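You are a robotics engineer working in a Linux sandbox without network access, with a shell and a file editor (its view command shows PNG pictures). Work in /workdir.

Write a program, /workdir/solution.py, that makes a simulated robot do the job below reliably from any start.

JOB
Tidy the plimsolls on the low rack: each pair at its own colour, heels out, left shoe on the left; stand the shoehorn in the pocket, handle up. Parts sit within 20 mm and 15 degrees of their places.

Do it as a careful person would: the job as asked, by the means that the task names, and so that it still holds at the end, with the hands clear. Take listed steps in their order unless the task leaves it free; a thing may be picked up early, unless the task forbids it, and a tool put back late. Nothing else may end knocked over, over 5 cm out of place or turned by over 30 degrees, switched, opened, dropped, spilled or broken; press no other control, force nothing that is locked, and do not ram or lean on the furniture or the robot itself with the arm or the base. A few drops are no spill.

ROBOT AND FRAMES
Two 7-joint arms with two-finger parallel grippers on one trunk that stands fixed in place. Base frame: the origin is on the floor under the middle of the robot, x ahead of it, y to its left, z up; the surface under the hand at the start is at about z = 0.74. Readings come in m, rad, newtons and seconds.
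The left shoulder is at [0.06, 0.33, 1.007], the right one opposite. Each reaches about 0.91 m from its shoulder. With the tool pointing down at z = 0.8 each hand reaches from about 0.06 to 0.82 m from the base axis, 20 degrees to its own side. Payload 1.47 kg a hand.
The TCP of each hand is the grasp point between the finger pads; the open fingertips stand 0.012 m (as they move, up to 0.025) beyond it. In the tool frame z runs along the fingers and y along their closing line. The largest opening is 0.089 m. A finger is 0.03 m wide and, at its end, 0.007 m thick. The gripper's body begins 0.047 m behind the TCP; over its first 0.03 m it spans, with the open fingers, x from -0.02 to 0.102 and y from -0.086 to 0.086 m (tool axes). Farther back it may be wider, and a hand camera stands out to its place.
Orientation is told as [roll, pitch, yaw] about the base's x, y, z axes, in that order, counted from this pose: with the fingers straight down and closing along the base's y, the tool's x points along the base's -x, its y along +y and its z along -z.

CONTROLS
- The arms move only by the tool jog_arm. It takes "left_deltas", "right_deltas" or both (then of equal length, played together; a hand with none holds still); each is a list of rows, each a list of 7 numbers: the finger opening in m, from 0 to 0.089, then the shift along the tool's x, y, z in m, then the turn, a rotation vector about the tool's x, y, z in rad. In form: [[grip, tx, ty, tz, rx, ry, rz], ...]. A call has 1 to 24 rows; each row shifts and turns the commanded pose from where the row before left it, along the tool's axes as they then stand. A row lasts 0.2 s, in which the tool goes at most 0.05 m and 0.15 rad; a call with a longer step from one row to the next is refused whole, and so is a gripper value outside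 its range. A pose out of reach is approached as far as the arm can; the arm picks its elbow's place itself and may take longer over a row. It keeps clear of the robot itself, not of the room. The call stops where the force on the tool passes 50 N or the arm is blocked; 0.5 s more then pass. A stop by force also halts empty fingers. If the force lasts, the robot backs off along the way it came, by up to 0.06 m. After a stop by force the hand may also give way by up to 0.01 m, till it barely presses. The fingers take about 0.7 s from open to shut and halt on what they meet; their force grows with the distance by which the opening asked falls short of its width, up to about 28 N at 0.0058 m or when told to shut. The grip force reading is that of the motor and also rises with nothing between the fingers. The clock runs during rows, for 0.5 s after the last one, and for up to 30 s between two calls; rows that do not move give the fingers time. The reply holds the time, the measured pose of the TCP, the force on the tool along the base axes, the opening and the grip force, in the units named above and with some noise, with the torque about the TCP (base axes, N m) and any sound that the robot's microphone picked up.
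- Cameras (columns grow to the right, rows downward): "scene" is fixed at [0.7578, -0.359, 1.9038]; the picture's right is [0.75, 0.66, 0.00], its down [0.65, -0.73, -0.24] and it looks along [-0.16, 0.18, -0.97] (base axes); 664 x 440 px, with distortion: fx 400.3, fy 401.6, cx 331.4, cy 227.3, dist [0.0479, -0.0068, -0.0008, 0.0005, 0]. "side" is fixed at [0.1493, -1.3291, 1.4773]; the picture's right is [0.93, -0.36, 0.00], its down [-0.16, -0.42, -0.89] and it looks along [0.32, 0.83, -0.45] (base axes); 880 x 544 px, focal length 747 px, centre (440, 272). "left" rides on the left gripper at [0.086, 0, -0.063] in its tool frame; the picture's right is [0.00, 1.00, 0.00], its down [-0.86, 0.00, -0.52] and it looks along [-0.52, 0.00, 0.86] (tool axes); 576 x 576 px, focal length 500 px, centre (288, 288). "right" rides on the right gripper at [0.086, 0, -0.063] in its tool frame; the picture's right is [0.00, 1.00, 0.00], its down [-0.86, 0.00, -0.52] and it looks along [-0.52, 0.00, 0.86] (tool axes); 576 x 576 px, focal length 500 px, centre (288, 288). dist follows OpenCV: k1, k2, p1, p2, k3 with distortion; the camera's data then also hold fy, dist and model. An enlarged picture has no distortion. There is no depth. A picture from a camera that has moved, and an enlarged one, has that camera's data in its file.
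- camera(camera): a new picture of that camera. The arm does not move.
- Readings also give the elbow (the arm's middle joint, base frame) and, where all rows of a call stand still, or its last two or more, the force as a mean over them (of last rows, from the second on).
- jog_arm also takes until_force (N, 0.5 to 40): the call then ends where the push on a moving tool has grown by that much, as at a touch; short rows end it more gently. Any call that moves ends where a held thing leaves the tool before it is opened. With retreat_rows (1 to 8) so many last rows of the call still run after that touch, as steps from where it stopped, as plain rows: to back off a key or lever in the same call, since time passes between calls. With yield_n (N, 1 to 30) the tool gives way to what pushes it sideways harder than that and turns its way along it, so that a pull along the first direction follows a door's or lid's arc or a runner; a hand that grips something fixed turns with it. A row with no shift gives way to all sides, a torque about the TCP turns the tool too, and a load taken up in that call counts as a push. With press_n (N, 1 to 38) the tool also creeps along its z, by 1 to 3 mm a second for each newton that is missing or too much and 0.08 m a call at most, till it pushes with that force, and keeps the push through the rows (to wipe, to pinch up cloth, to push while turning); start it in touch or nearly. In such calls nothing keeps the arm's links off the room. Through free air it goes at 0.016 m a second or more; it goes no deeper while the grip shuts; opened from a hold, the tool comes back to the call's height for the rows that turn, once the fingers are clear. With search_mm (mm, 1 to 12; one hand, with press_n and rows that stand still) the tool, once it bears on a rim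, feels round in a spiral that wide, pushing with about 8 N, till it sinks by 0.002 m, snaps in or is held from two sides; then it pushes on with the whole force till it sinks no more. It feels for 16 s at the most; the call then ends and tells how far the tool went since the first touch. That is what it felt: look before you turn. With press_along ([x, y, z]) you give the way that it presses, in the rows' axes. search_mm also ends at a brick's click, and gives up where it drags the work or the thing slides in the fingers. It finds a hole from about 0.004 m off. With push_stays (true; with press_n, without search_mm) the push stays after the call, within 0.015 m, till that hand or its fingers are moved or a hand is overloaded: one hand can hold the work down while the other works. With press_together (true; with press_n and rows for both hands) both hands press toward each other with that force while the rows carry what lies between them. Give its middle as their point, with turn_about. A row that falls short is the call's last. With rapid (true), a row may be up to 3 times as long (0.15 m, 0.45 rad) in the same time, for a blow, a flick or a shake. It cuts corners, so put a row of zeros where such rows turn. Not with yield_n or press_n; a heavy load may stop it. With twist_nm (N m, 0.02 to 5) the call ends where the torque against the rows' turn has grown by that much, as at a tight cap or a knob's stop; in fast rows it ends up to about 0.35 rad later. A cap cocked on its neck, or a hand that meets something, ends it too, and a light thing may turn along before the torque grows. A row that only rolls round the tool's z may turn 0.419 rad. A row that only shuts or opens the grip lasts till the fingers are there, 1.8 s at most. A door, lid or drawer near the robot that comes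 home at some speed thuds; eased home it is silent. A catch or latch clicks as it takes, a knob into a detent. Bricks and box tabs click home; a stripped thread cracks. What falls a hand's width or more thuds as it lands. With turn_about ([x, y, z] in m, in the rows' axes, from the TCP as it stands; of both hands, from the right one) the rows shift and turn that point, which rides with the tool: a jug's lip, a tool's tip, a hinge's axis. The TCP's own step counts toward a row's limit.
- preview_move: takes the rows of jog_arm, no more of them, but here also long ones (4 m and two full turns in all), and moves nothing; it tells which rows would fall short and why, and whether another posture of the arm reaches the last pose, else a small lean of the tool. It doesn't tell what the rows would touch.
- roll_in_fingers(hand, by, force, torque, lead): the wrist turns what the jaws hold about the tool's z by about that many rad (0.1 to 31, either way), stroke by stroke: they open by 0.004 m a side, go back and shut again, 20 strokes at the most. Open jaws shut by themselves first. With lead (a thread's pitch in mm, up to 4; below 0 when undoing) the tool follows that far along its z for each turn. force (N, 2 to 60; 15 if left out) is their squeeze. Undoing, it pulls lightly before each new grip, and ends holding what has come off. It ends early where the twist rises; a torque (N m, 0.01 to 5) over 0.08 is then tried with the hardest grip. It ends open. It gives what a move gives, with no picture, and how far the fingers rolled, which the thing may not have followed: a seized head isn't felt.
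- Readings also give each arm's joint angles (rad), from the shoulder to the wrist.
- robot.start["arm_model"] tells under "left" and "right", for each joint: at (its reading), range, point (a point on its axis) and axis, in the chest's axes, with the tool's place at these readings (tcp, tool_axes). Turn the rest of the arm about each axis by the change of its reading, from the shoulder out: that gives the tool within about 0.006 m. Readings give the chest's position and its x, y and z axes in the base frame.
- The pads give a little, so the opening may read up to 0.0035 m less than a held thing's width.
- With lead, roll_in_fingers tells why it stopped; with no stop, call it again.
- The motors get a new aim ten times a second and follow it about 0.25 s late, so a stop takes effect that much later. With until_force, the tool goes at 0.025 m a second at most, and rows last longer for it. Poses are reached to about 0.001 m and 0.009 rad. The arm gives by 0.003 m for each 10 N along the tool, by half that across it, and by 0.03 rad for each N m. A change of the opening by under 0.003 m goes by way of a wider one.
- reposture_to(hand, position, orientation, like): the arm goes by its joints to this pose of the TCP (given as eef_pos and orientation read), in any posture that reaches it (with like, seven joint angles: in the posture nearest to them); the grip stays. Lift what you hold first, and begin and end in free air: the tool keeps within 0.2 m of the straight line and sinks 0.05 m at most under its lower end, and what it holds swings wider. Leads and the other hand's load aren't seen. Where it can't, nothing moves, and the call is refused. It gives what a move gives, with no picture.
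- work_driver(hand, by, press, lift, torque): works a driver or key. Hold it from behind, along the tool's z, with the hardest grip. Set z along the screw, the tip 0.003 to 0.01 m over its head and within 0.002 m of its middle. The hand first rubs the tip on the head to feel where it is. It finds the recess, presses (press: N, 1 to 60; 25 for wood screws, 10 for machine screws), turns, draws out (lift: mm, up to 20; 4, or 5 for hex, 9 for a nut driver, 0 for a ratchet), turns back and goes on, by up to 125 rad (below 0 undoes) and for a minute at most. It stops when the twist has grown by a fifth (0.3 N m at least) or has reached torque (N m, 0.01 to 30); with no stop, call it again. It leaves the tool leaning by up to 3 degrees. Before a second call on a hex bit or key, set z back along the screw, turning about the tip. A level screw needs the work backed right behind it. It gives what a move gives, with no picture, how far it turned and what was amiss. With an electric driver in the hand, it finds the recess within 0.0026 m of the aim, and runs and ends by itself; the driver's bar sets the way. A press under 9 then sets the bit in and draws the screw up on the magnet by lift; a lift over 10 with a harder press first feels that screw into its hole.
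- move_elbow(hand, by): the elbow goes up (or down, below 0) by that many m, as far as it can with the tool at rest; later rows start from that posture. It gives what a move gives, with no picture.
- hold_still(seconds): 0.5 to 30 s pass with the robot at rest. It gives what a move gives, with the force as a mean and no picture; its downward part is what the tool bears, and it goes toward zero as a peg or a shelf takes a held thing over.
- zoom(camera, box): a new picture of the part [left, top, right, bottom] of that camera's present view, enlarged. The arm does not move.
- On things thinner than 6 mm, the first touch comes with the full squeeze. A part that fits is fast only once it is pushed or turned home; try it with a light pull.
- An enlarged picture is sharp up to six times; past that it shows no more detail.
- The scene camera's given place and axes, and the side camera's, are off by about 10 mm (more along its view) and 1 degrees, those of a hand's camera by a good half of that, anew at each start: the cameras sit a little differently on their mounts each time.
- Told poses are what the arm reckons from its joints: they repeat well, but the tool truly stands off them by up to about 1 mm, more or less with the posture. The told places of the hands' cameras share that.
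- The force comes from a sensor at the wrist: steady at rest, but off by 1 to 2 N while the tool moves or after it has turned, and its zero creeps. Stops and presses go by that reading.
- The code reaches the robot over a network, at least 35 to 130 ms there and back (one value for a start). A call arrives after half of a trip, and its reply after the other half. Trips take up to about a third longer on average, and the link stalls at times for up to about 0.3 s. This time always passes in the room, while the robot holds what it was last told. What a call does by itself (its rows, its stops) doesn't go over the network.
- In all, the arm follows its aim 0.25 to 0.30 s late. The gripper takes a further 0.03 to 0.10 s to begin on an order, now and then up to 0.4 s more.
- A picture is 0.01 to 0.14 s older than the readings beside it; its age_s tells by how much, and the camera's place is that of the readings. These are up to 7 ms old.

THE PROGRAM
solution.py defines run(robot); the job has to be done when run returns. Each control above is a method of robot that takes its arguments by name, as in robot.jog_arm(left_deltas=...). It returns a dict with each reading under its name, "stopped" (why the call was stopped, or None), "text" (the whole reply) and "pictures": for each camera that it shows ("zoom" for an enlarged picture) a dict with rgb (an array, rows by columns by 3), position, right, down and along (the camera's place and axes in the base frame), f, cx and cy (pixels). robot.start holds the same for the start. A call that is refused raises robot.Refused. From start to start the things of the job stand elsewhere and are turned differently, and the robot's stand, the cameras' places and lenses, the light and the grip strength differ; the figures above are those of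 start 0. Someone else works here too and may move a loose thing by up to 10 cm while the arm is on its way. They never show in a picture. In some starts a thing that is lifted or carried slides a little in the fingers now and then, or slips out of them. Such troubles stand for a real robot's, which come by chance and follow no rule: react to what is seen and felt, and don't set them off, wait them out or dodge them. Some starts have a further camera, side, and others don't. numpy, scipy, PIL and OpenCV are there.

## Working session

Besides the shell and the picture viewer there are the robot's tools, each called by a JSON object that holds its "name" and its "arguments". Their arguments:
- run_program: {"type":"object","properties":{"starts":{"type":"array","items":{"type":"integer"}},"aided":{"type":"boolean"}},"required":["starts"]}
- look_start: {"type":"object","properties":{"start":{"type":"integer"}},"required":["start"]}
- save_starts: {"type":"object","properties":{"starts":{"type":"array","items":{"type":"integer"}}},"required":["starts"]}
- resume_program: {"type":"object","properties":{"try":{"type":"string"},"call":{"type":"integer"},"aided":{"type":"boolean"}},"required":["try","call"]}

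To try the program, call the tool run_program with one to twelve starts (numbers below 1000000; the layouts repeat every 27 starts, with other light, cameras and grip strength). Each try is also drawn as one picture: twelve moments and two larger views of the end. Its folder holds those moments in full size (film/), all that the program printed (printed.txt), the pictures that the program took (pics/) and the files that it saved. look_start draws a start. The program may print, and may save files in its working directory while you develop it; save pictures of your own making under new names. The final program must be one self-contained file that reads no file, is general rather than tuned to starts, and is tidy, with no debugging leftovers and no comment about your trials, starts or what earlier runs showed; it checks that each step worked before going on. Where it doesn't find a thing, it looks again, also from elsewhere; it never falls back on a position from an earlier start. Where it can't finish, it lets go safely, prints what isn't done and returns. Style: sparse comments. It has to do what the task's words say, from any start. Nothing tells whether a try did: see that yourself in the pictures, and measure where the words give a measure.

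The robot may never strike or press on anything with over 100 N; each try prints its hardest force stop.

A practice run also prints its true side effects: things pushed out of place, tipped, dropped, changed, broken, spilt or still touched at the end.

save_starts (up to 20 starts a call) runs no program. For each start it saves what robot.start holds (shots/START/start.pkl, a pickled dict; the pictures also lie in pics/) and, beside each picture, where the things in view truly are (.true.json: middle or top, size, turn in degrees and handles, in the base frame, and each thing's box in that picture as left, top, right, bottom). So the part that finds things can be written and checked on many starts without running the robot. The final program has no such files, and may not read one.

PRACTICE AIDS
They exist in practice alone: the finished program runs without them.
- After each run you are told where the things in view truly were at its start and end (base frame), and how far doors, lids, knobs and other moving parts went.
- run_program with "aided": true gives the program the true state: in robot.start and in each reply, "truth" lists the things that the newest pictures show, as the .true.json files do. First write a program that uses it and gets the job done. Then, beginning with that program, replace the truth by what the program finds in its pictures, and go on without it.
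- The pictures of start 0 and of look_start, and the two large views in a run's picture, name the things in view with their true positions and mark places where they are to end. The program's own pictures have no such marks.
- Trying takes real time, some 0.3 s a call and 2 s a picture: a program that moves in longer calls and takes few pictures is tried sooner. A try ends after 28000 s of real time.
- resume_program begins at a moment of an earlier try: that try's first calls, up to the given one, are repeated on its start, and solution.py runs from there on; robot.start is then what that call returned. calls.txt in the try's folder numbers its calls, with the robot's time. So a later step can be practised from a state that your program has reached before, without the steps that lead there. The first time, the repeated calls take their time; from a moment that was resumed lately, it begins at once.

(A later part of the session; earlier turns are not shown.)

View /workdir/pics/scenes0.png

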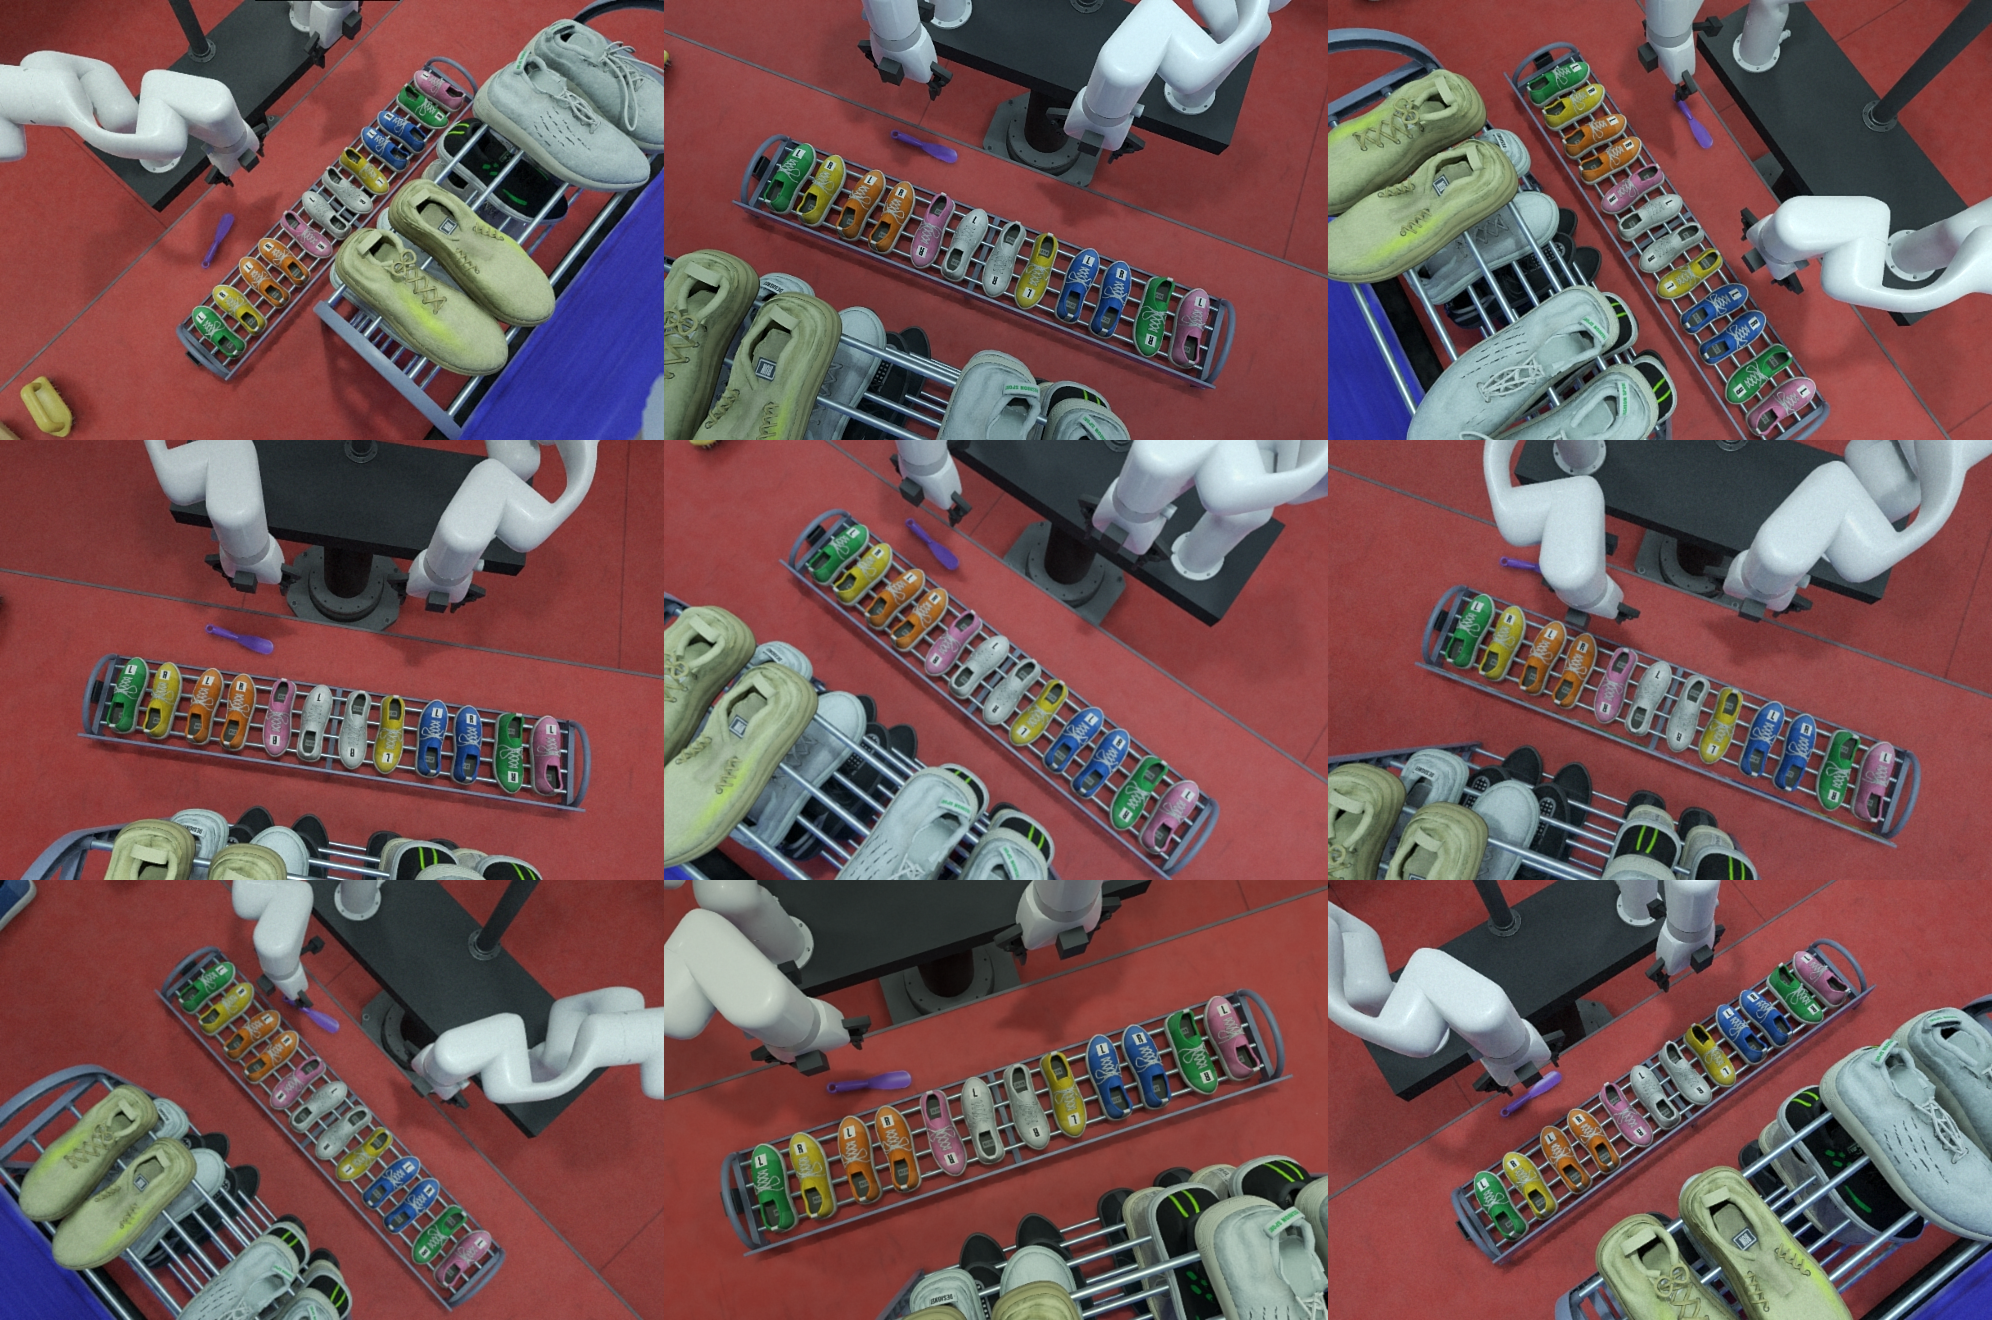

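View /workdir/pics/scenes1.png

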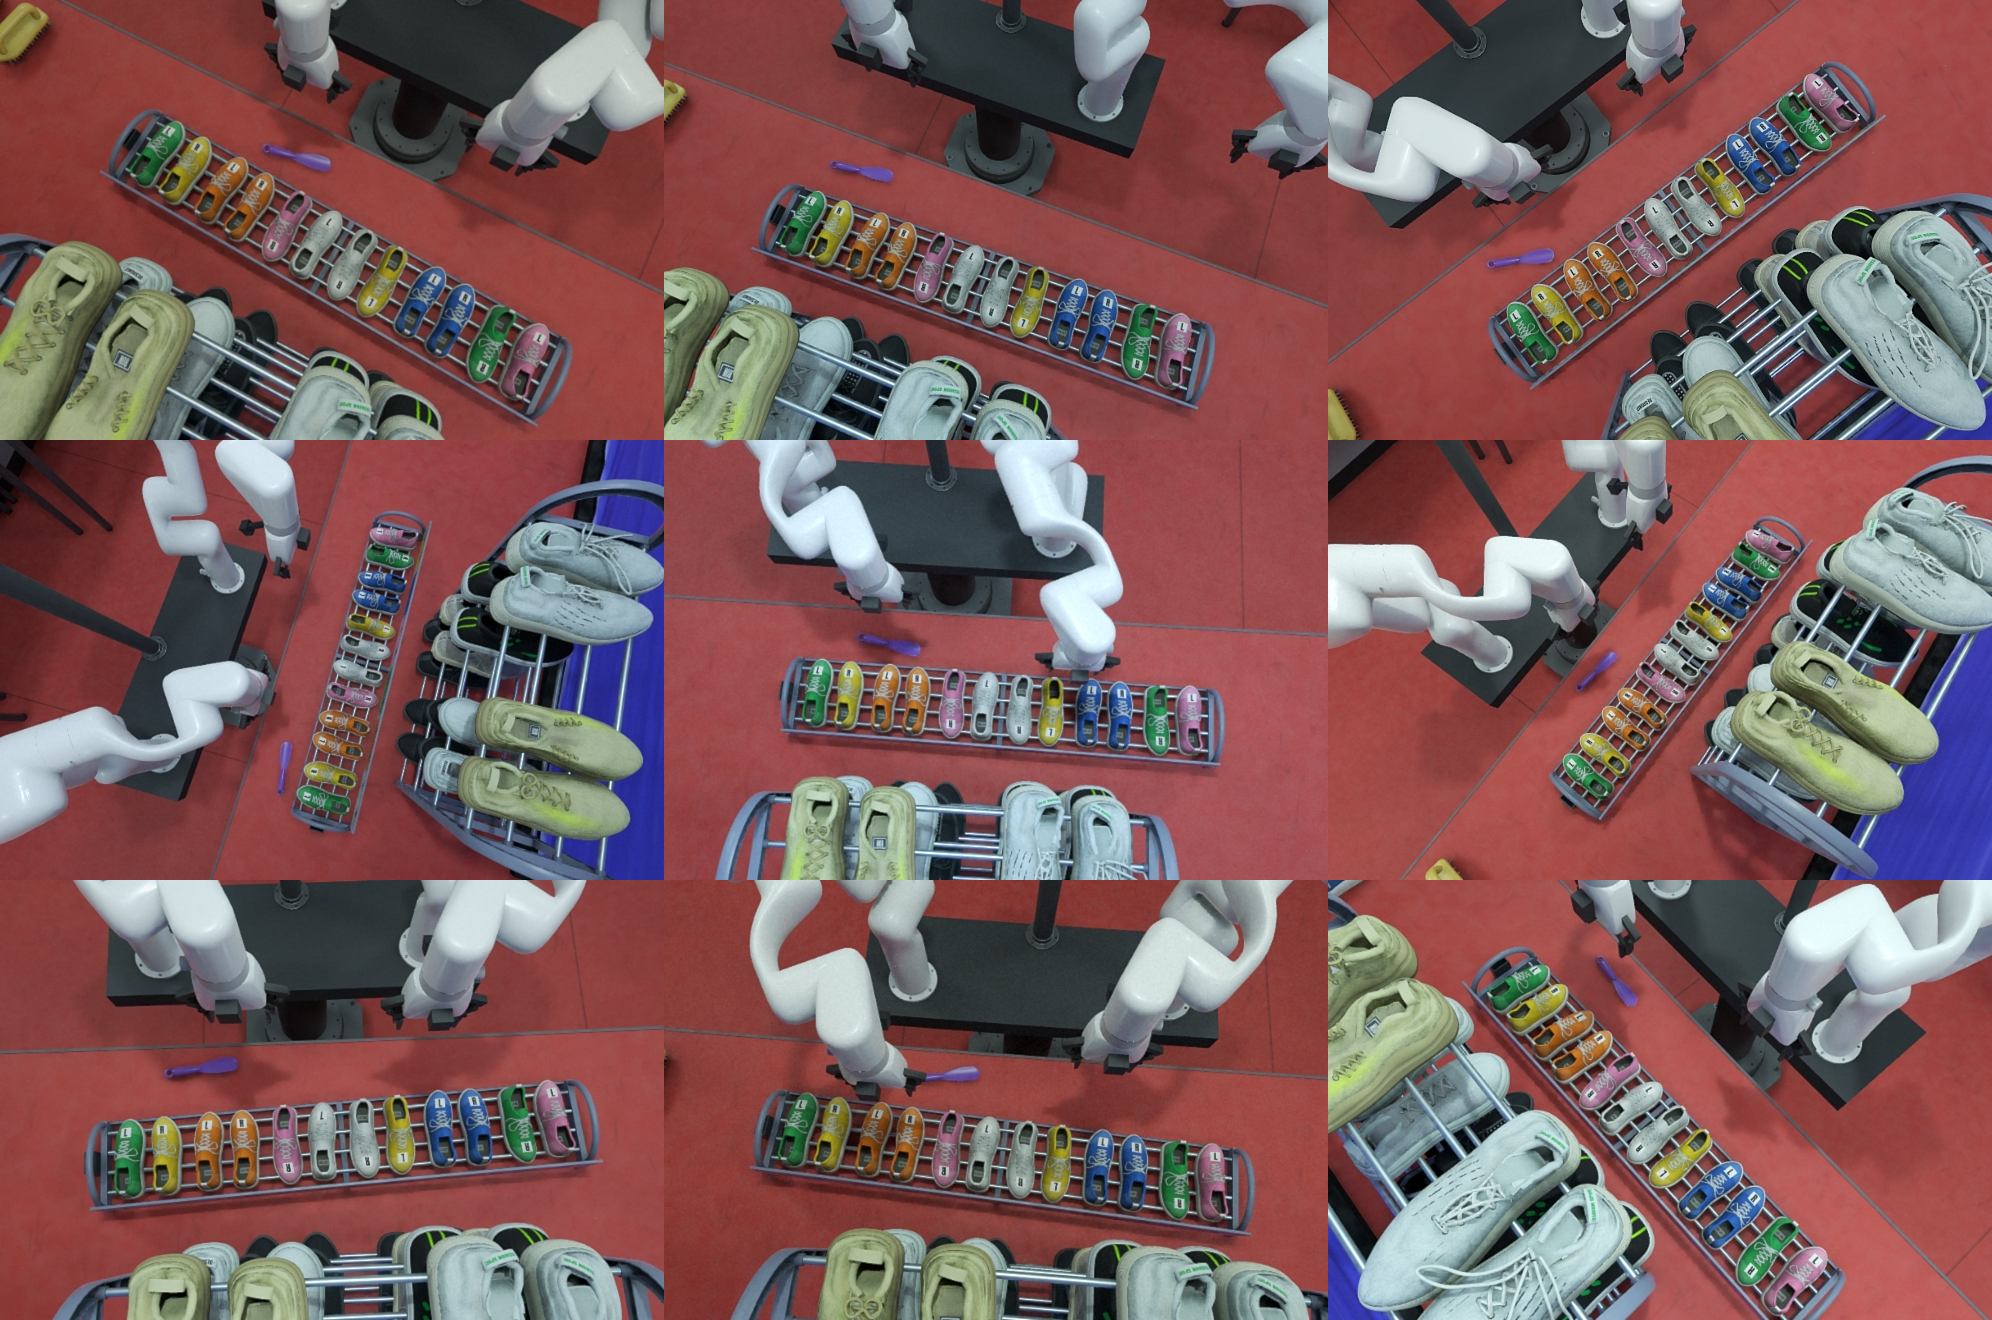

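View /workdir/pics/scenes2.png

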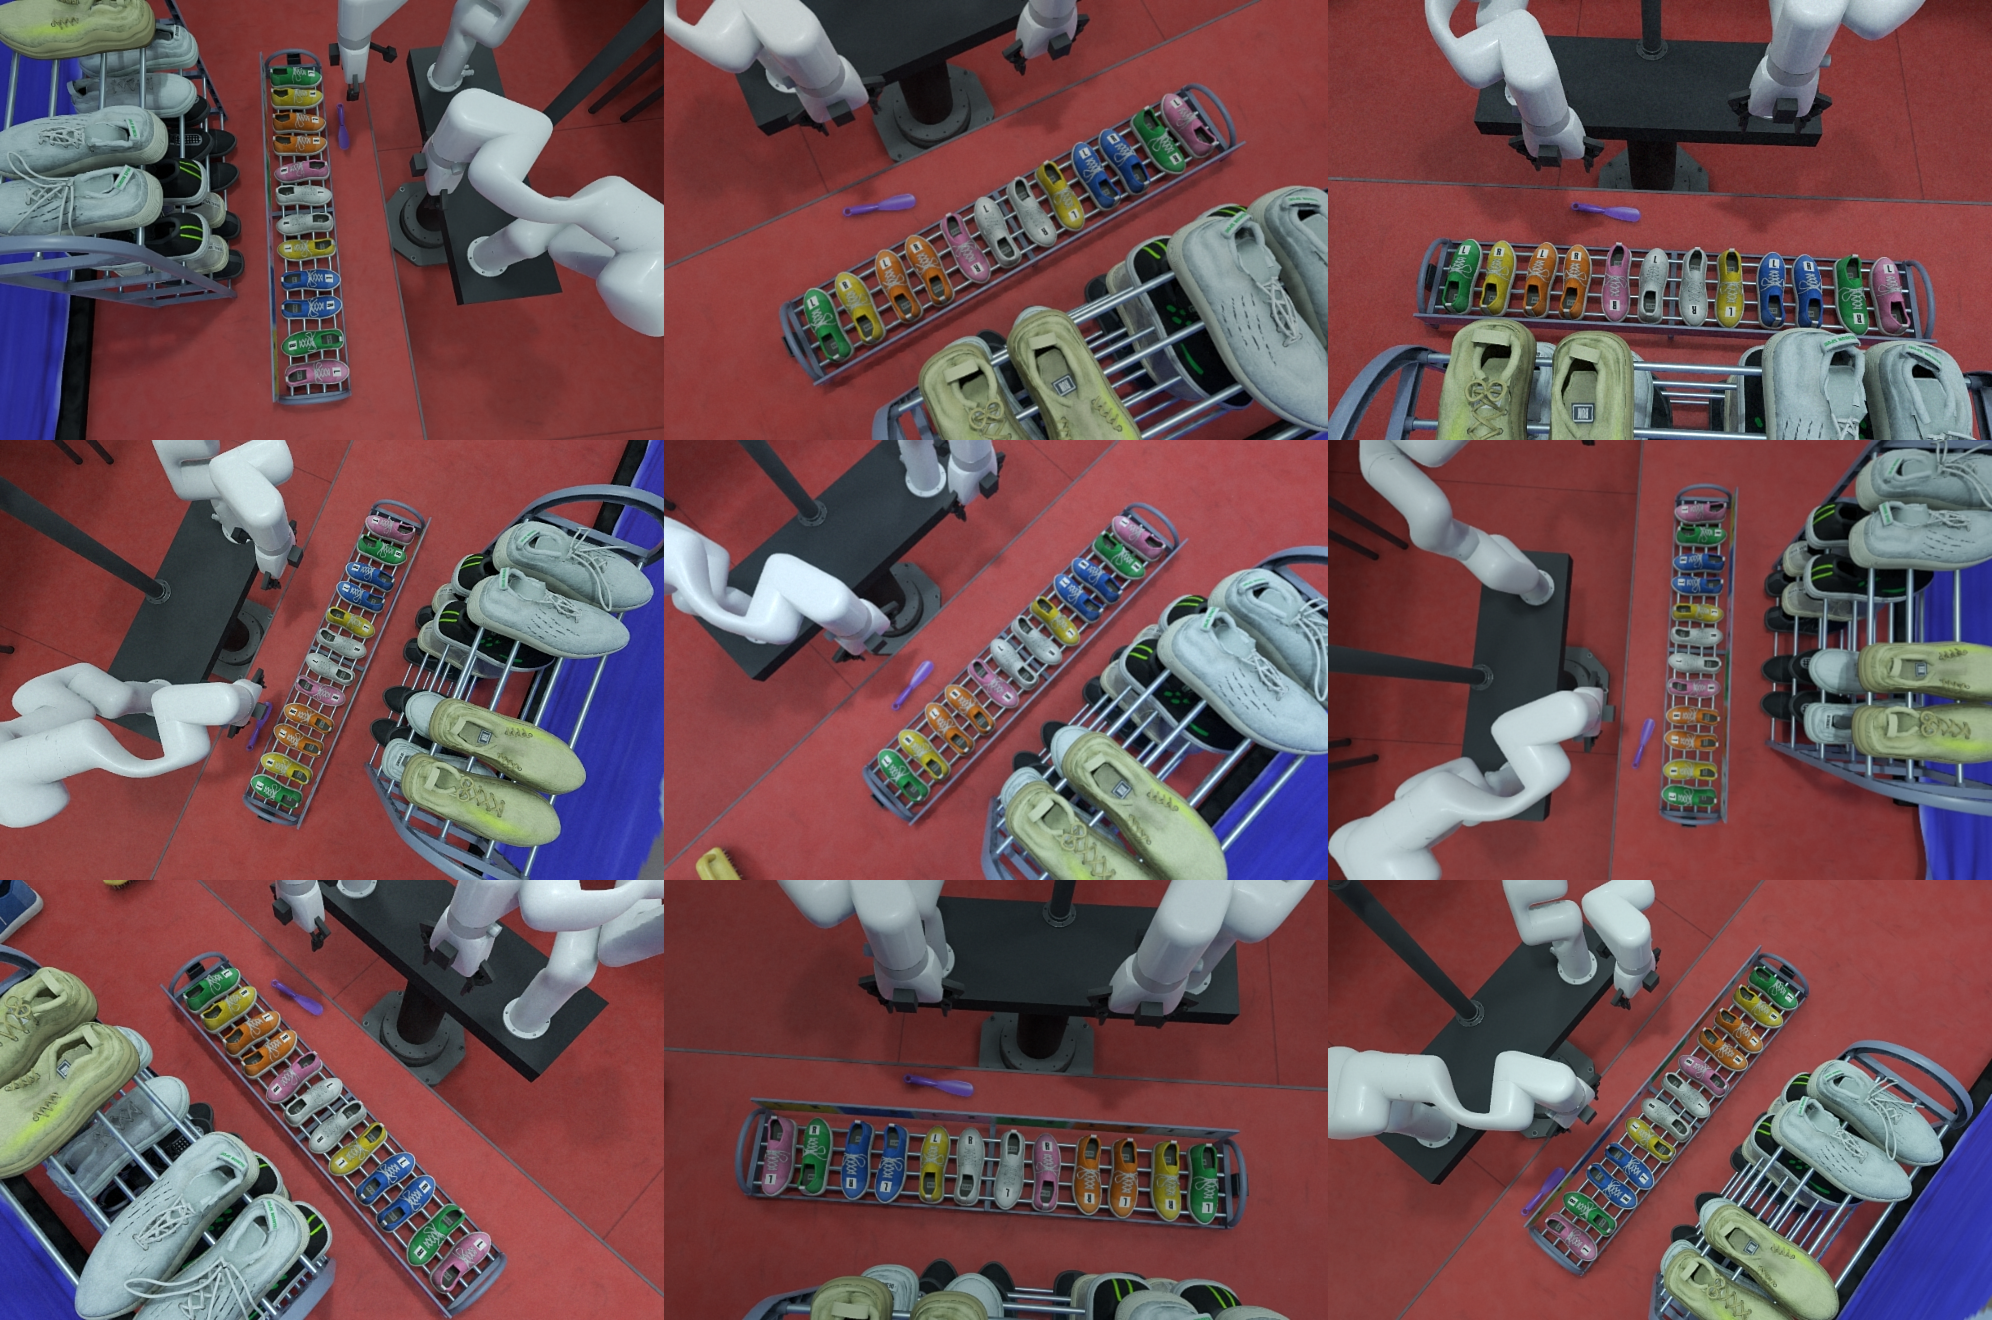

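{"name": "look_start", "arguments": {"start": 25}}

```text
time: 0.0
left_eef_pos: [0.3813, 0.0892, 1.1429]
left_orientation: [-0.002, -0.002, 0.0]
left_force: [0.0, 0.0, 0.0]
left_wrist_torque: [0.0, 0.0, 0.0]
left_width: 0.0888
left_grasp_force: 0.1
left_joint angles: [0.663, -0.23, -0.017, 1.778, -0.003, 1.592, -2.496]
left_elbow: [0.0479, 0.3401, 1.304]
right_eef_pos: [0.3715, -0.2756, 1.1201]
right_orientation: [0.0, 0.0, 0.0]
right_force: [0.0, 0.0, 0.0]
right_wrist_torque: [0.0, 0.0, 0.0]
right_width: 0.0888
right_grasp_force: 0.1
right_joint angles: [1.325, -0.803, -0.679, 2.054, -0.476, 1.745, -2.417]
right_elbow: [0.0479, -0.5151, 1.2401]
chest position: [-0.0002, 0.0001, 1.007]
chest axes: [[1.0, -0.0002, 0.0], [0.0002, 1.0, 0.0], [0.0, 0.0, 1.0]]
pictures: runs/004_start25/pics/000_scene.png, runs/004_start25/pics/000_right.png, runs/004_start25/pics/000_left.png, runs/004_start25/pics/000_side.png
```

View /workdir/runs/004_start25/pics/000_side.png

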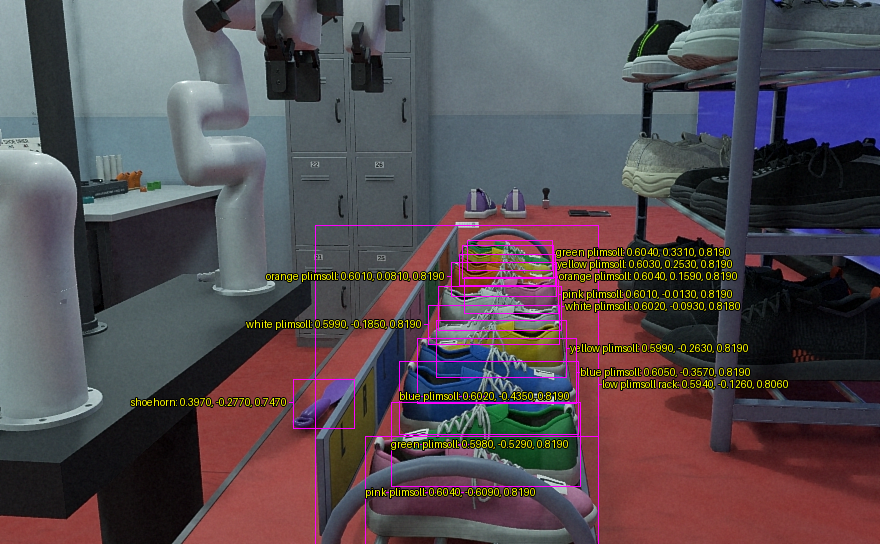

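```bash
cd /workdir; python3 -c "
from PIL import Image
for k in range(3):
    W=Image.new('RGB',(660*3,408*3))
    for i in range(9):
        W.paste(Image.open(f'shots/{k*9+i}/pics/000_side.png').resize((660,408)),(660*(i%3),408*(i//3)))
    W.save(f'pics/sides{k}.png')
W=Image.new('RGB',(480*4,480*3))
for i,s in enumerate([1,3,4,7,9,13,14,19,20,22,25,26]):
    W.paste(Image.open(f'shots/{s}/pics/000_right.png').resize((480,480)),(480*(i%4),480*(i//4)))
W.save('pics/rights.png')
"
```

```text
(no output)
```

View /workdir/pics/sides0.png

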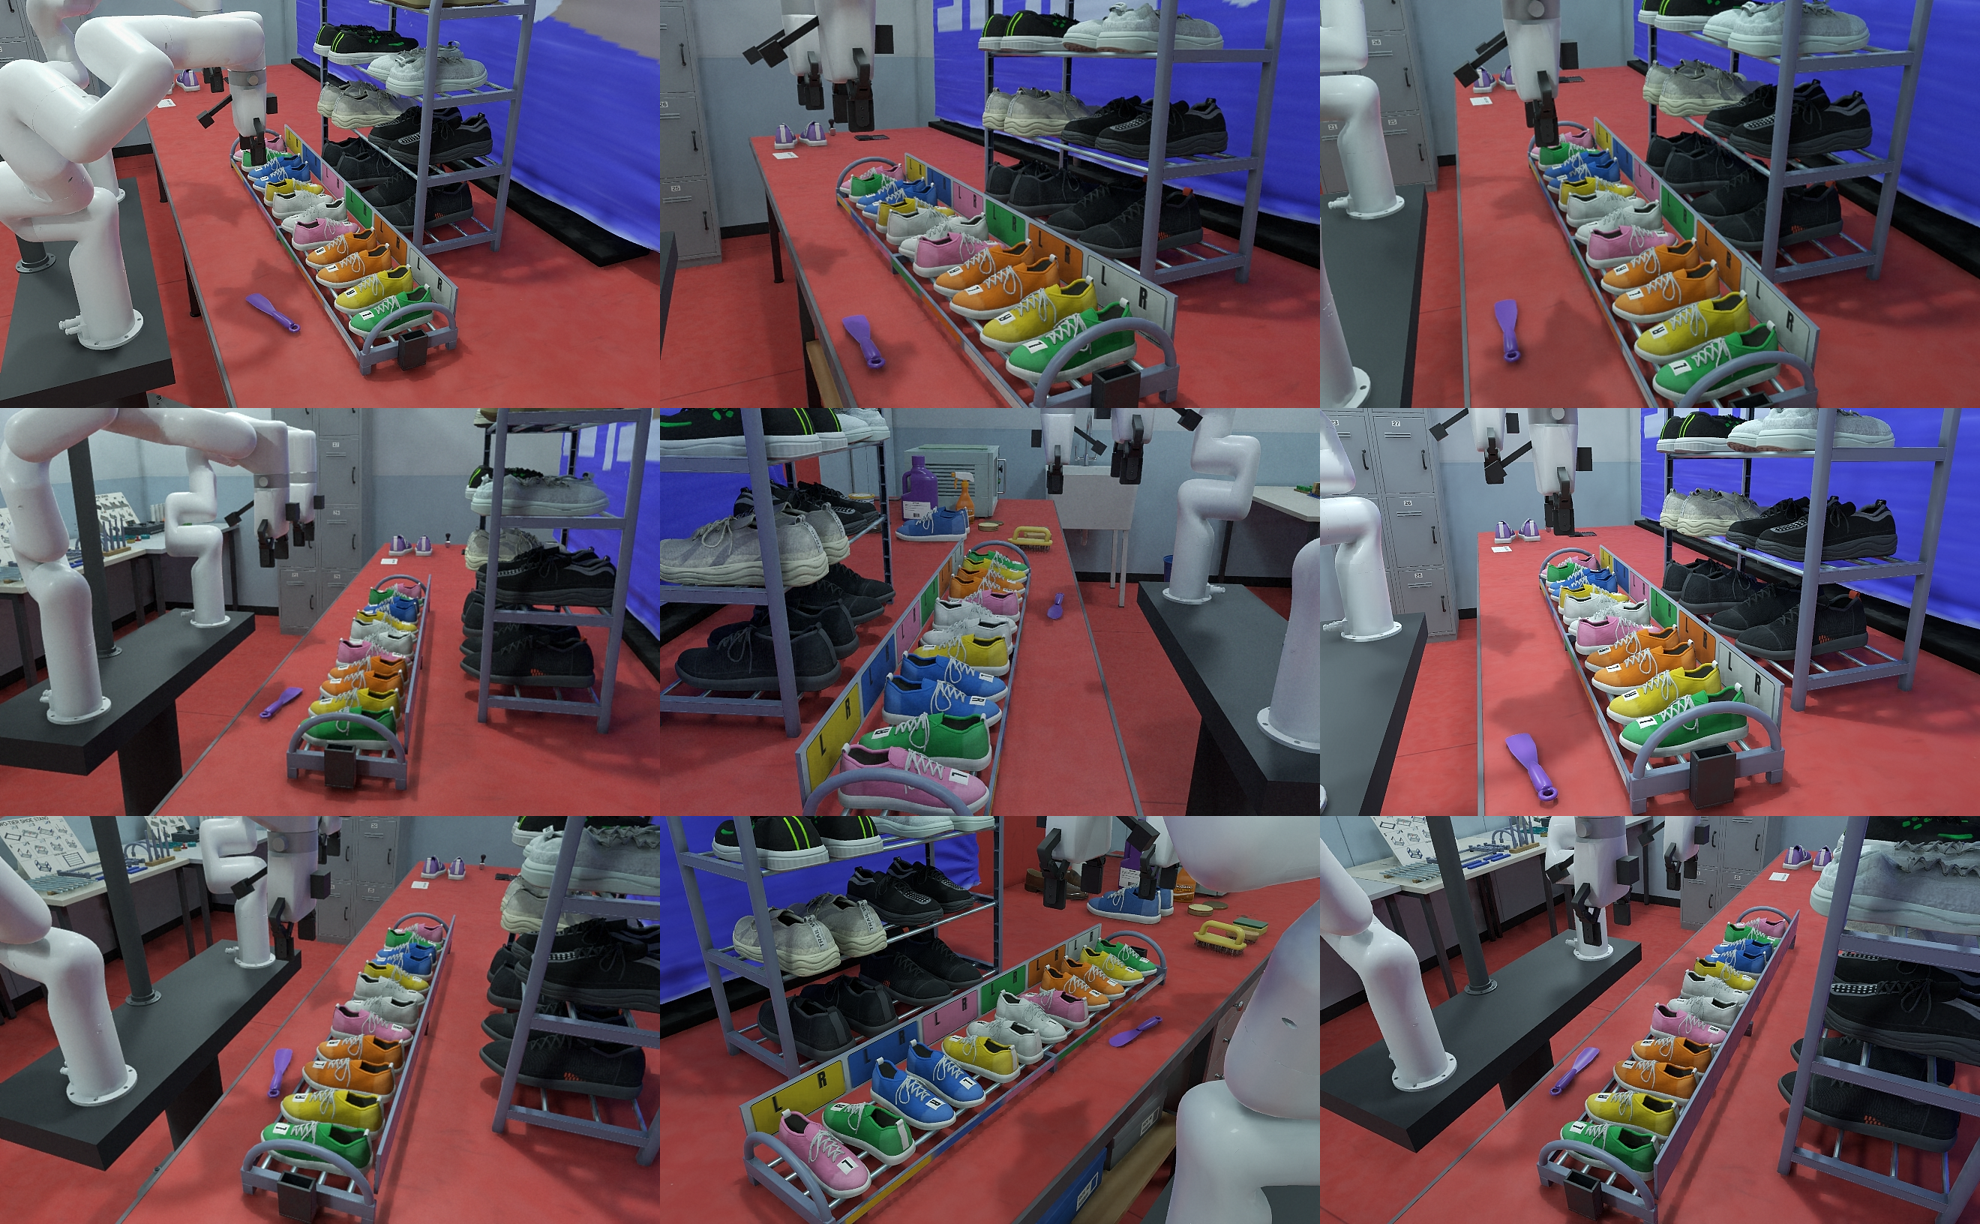

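View /workdir/pics/rights.png

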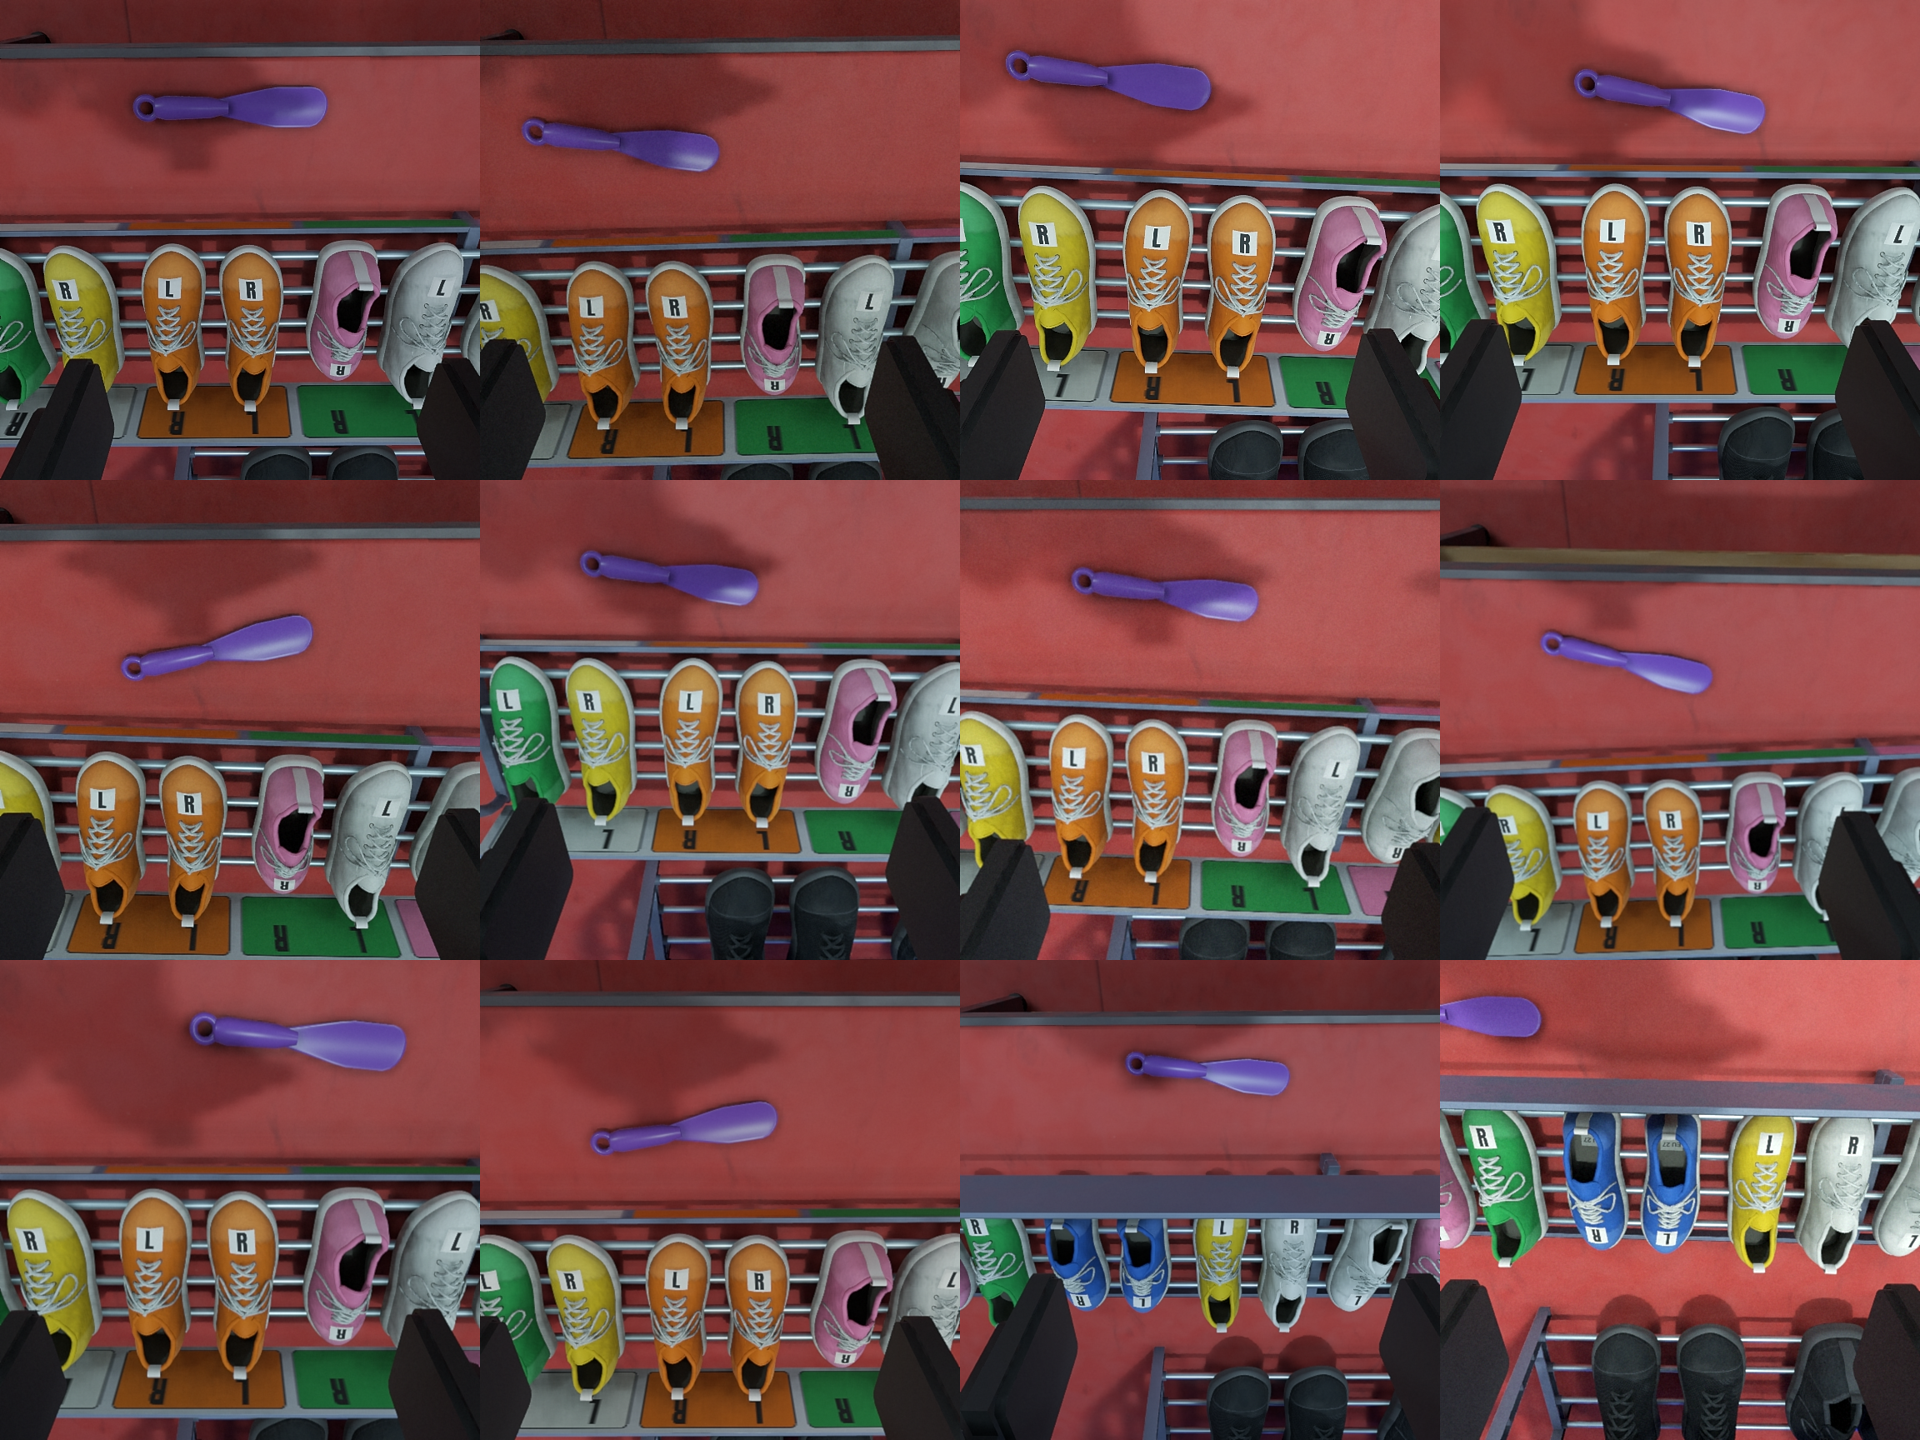

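```bash
cd /workdir; python3 -c "import cv2,scipy,numpy;print(cv2.__version__,scipy.__version__,numpy.__version__, hasattr(cv2,'SIFT_create'))"; python3 -c "import matplotlib" ; which gcc g++; mkdir -p dev; cat > dev/base0.py <<'E'
import time, pickle, os, sys
import numpy as np
from scipy.spatial.transform import Rotation as Rot
DOWN=np.diag([-1.,1.,-1.])
def ori(yaw=0,pitch=0,roll=0):
    return Rot.from_euler('xyz',[roll,pitch,yaw],degrees=True).as_matrix()@DOWN
class B:
    def __init__(s,robot):
        s.r=robot; s.last=robot.start; s.grip={'left':.089,'right':.089}; s.log=[]
    def pose(s,h):
        return np.array(s.last[h+'_eef_pos']), Rot.from_euler('xyz',s.last[h+'_orientation']).as_matrix()@DOWN
    def go(s,h,p,R=None,grip=None,v=.04,w=.14,**kw):
        p0,R0=s.pose(h); p=np.array(p,float)
        if R is None: R=R0
        if grip is not None: s.grip[h]=grip
        rv=Rot.from_matrix(R0.T@R).as_rotvec()
        n=int(max(1,np.ceil(np.linalg.norm(p-p0)/v),np.ceil(np.linalg.norm(rv)/w)))
        rows=[]
        for i in range(n):
            Ri=R0@Rot.from_rotvec(rv*i/n).as_matrix()
            rows.append([s.grip[h],*map(float,Ri.T@(p-p0)/n),*map(float,rv/n)])
        for i in range(0,n,24):
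            t=time.time()
            s.last=s.r.jog_arm(**{h+'_deltas':rows[i:i+24]},**kw)
            L=s.last
            print('go',h,p.round(4),'->',L[h+'_eef_pos'],L[h+'_orientation'],'q',L[h+'_joint angles'],'F',L[h+'_force'],'T',L[h+'_wrist_torque'],'w',L[h+'_width'],L[h+'_grasp_force'],'t',L['time'],'real %.1f'%(time.time()-t),L['stopped'],list(L.get('pictures',{})))
            if L['stopped']: break
        return s.last
    def pic(s,cam,tag='',box=None):
        t=time.time()
        r=s.r.zoom(camera=cam,box=box) if box else s.r.camera(camera=cam)
        print('pic',len(s.log),cam,tag,'real %.1f'%(time.time()-t))
        s.log.append((cam,tag,r))
        return r
    def save(s):
        pickle.dump((s.r.start,s.log),open('log.pkl','wb'))
E
cat dev/base0.py > solution.py; cat >> solution.py <<'E'
def run(robot):
    print(os.getcwd(), sys.version, os.cpu_count())
    b=B(robot)
    print(robot.start['truth'])
    r=b.go('right',[.40,-.36,1.0],ori(0,0)); print(r['text']); print(list(r))
    r=b.pic('right'); print(r['text']); print(list(r)); print(r.get('truth'))
    b.go('right',[.56,-.36,.95],ori(0,15)); b.pic('right')
    b.go('right',[.58,-.36,.95],ori(0,30)); b.pic('right'); b.pic('side')
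    b.go('right',[.59,-.321,.92],ori(0,0)); b.pic('right')
    b.go('right',[.54,-.226,.92],ori(0,0)); b.pic('right')
    b.go('right',[.55,-.36,.95],ori(-45,0)); b.pic('right')
    b.go('right',[.55,-.36,.95],ori(-90,0)); b.pic('right')
    b.go('right',[.57,-.64,.93],ori(-90,0)); b.pic('right'); b.pic('side')
    b.go('right',[.57,-.69,.90],ori(-90,25)); b.pic('right')
    b.go('right',[.56,-.66,.93],ori(-175,0)); b.pic('right'); b.pic('side'); b.pic('side',box=[400,150,760,420])
    b.go('right',[.58,-.66,.91],ori(-270,0)); b.pic('right'); b.pic('side',box=[400,150,760,420])
    b.go('right',[.58,-.66,.91],ori(-270,0),grip=.05); b.pic('right'); b.pic('side',box=[400,150,760,420])
    b.go('right',[.58,-.66,.91],ori(-270,0),grip=.0); b.pic('right'); b.pic('side',box=[400,150,760,420])
    b.go('right',[.58,-.60,.91],ori(-270,25),grip=.089); b.pic('right')
    b.go('right',[.58,-.68,.88],ori(-270,-25),grip=.089); b.pic('right')
    r=robot.preview_move(left_deltas=[[.089,-.15,.3,0.1,0,0,0],[.089,0,.3,0,0,0,0],[.089,-.3,0,0,0,0,0]]); print(r)
    b.go('left',[.53,.38,1.0],ori(0,0)); b.pic('left')
    b.go('left',[.53,.5,1.0],ori(0,0))
    b.go('left',[.53,.68,1.0],ori(0,0)); b.pic('scene')
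    b.save()
E
```

```text
4.12.0 1.16.1 2.3.5 TrueTraceback (most recent call last):
  File "<string>", line 1, in <module>
    import matplotlib
ModuleNotFoundError: No module named 'matplotlib'
which: no gcc in (/usr/local/sbin:/usr/local/bin:/usr/sbin:/usr/bin:/sbin:/bin)
which: no g++ in (/usr/local/sbin:/usr/local/bin:/usr/sbin:/usr/bin:/sbin:/bin)
```

{"name": "run_program", "arguments": {"starts": [0], "aided": true}}

```text
start 0: the program ran to its end; ended at 36 s after 43 calls; force stops 0; side effects: none; picture: runs/005_start0/film.png
truly, at the start (base frame, m): low plimsoll rack middle [0.575, -0.113, 0.806], turned -89.0 degrees; yellow plimsoll middle [0.568, 0.023, 0.819], turned 2.0 degrees; yellow plimsoll middle [0.57, -0.493, 0.819], turned 179.0 degrees; blue plimsoll middle [0.561, 0.118, 0.819], turned 180.0 degrees; blue plimsoll middle [0.563, 0.195, 0.819], turned 178.0 degrees; pink plimsoll middle [0.558, 0.369, 0.819], turned -177.0 degrees; pink plimsoll middle [0.569, -0.226, 0.819], turned -1.0 degrees; green plimsoll middle [0.57, -0.57, 0.819], turned -177.0 degrees; green plimsoll middle [0.566, 0.29, 0.819], turned 2.0 degrees; orange plimsoll middle [0.568, -0.398, 0.819], turned -179.0 degrees; orange plimsoll middle [0.57, -0.321, 0.819], turned 178.0 degrees; white plimsoll middle [0.567, -0.146, 0.818], turned 179.0 degrees; white plimsoll middle [0.569, -0.054, 0.819], turned -2.0 degrees; shoehorn middle [0.378, -0.403, 0.747], turned -70.0 degrees
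truly, at the end (base frame, m): low plimsoll rack middle [0.575, -0.113, 0.806], turned -89.0 degrees; yellow plimsoll middle [0.568, 0.023, 0.819], turned 2.0 degrees; yellow plimsoll middle [0.57, -0.493, 0.819], turned 179.0 degrees; blue plimsoll middle [0.561, 0.118, 0.819], turned 180.0 degrees; blue plimsoll middle [0.563, 0.195, 0.819], turned 178.0 degrees; pink plimsoll middle [0.558, 0.369, 0.819], turned -177.0 degrees; pink plimsoll middle [0.569, -0.226, 0.819], turned -1.0 degrees; green plimsoll middle [0.57, -0.57, 0.819], turned -177.0 degrees; green plimsoll middle [0.566, 0.29, 0.819], turned 2.0 degrees; orange plimsoll middle [0.568, -0.398, 0.819], turned -179.0 degrees; orange plimsoll middle [0.57, -0.321, 0.819], turned 178.0 degrees; white plimsoll middle [0.567, -0.146, 0.818], turned 179.0 degrees; white plimsoll middle [0.569, -0.054, 0.819], turned -2.0 degrees; shoehorn middle [0.378, -0.403, 0.747], turned -70.0 degrees; scrubbing brush middle [0.386, -0.979, 0.782], turned -10.0 degrees
 [0.785, 0.853]}, {'name': 'blue plimsoll', 'centre': [0.561, 0.118, 0.819], 'size': [0.176, 0.066, 0.068], 'yaw': 180.0, 'tilt': 0, 'foot_top_z': [0.785, 0.853]}, {'name': 'blue plimsoll', 'centre': [0.563, 0.195, 0.819], 'size': [0.176, 0.066, 0.067], 'yaw': 178.0, 'tilt': 0, 'foot_top_z': [0.785, 0.852]}, {'name': 'pink plimsoll', 'centre': [0.558, 0.369, 0.819], 'size': [0.176, 0.066, 0.068], 'yaw': -177.0, 'tilt': 0, 'foot_top_z': [0.785, 0.853]}, {'name': 'pink plimsoll', 'centre': [0.569, -0.226, 0.819], 'size': [0.176, 0.066, 0.068], 'yaw': -1.0, 'tilt': 0, 'foot_top_z': [0.785, 0.853]}, {'name': 'green plimsoll', 'centre': [0.57, -0.57, 0.819], 'size': [0.176, 0.066, 0.068], 'yaw': -177.0, 'tilt': 0, 'foot_top_z': [0.785, 0.853]}, {'name': 'green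 plimsoll', 'centre': [0.566, 0.29, 0.819], 'size': [0.176, 0.066, 0.068], 'yaw': 2.0, 'tilt': 0, 'foot_top_z': [0.785, 0.853]}, {'name': 'orange plimsoll', 'centre': [0.568, -0.398, 0.819], 'size': [0.176, 0.066, 0.067], 'yaw': -179.0, 'tilt': 0, 'foot_top_z': [0.785, 0.852]}, {'name': 'orange plimsoll', 'centre': [0.57, -0.321, 0.819], 'size': [0.176, 0.066, 0.067], 'yaw': 178.0, 'tilt': 0, 'foot_top_z': [0.785, 0.852]}, {'name': 'white plimsoll', 'centre': [0.567, -0.146, 0.818], 'size': [0.176, 0.066, 0.067], 'yaw': 179.0, 'tilt': 0, 'foot_top_z': [0.785, 0.852]}, {'name': 'white plimsoll', 'centre': [0.569, -0.054, 0.819], 'size': [0.176, 0.066, 0.067], 'yaw': -2.0, 'tilt': 0, 'foot_top_z': [0.785, 0.852]}, {'name': 'shoehorn', 'centre': [0.378, -0.403, 0.747], 'size': [0.018, 0.036, 0.175], 'yaw': -70.0, 'tilt': 88, 'foot_top_z': [0.735, 0.759]}, {'name': 'scrubbing brush', 'centre': [0.386, -0.979, 0.782], 'size': [0.163, 0.063, 0.084], 'yaw': -10.0, 'tilt': 0, 'foot_top_z': [0.74, 0.824], 'handles': [[0.377, -0.978, 0.815]]}], 'pictures': {}}
go left [0.53 0.38 1.  ] -> [0.5303, 0.3796, 1.0006] [0.0, 0.002, -0.002] q [1.489, -0.225, -1.492, 1.946, -0.239, 1.225, -3.063] F [-0.3, -0.2, 0.2] T [0.04, -0.06, -0.01] w 0.0888 0.2 t 32.5 real 2.4 None []
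pic 22 left  real 1.0
go left [0.53 0.5  1.  ] -> [0.5298, 0.4993, 1.0] [-0.002, 0.0, -0.002] q [1.513, -0.571, -1.567, 1.819, -0.583, 1.363, -3.063] F [0.2, -0.2, 0.1] T [0.02, 0.01, 0.01] w 0.0888 0.0 t 33.9 real 1.5 None []
go left [0.53 0.68 1.  ] -> [0.5281, 0.6563, 0.9985] [-0.003, -0.002, 0.005] q [1.754, -1.468, -1.028, 1.422, -1.538, 2.121, -3.063] F [0.1, 0.0, 0.1] T [0.0, 0.01, 0.01] w 0.0888 0.1 t 35.6 real 1.9 None []
pic 23 scene  real 2.1
```

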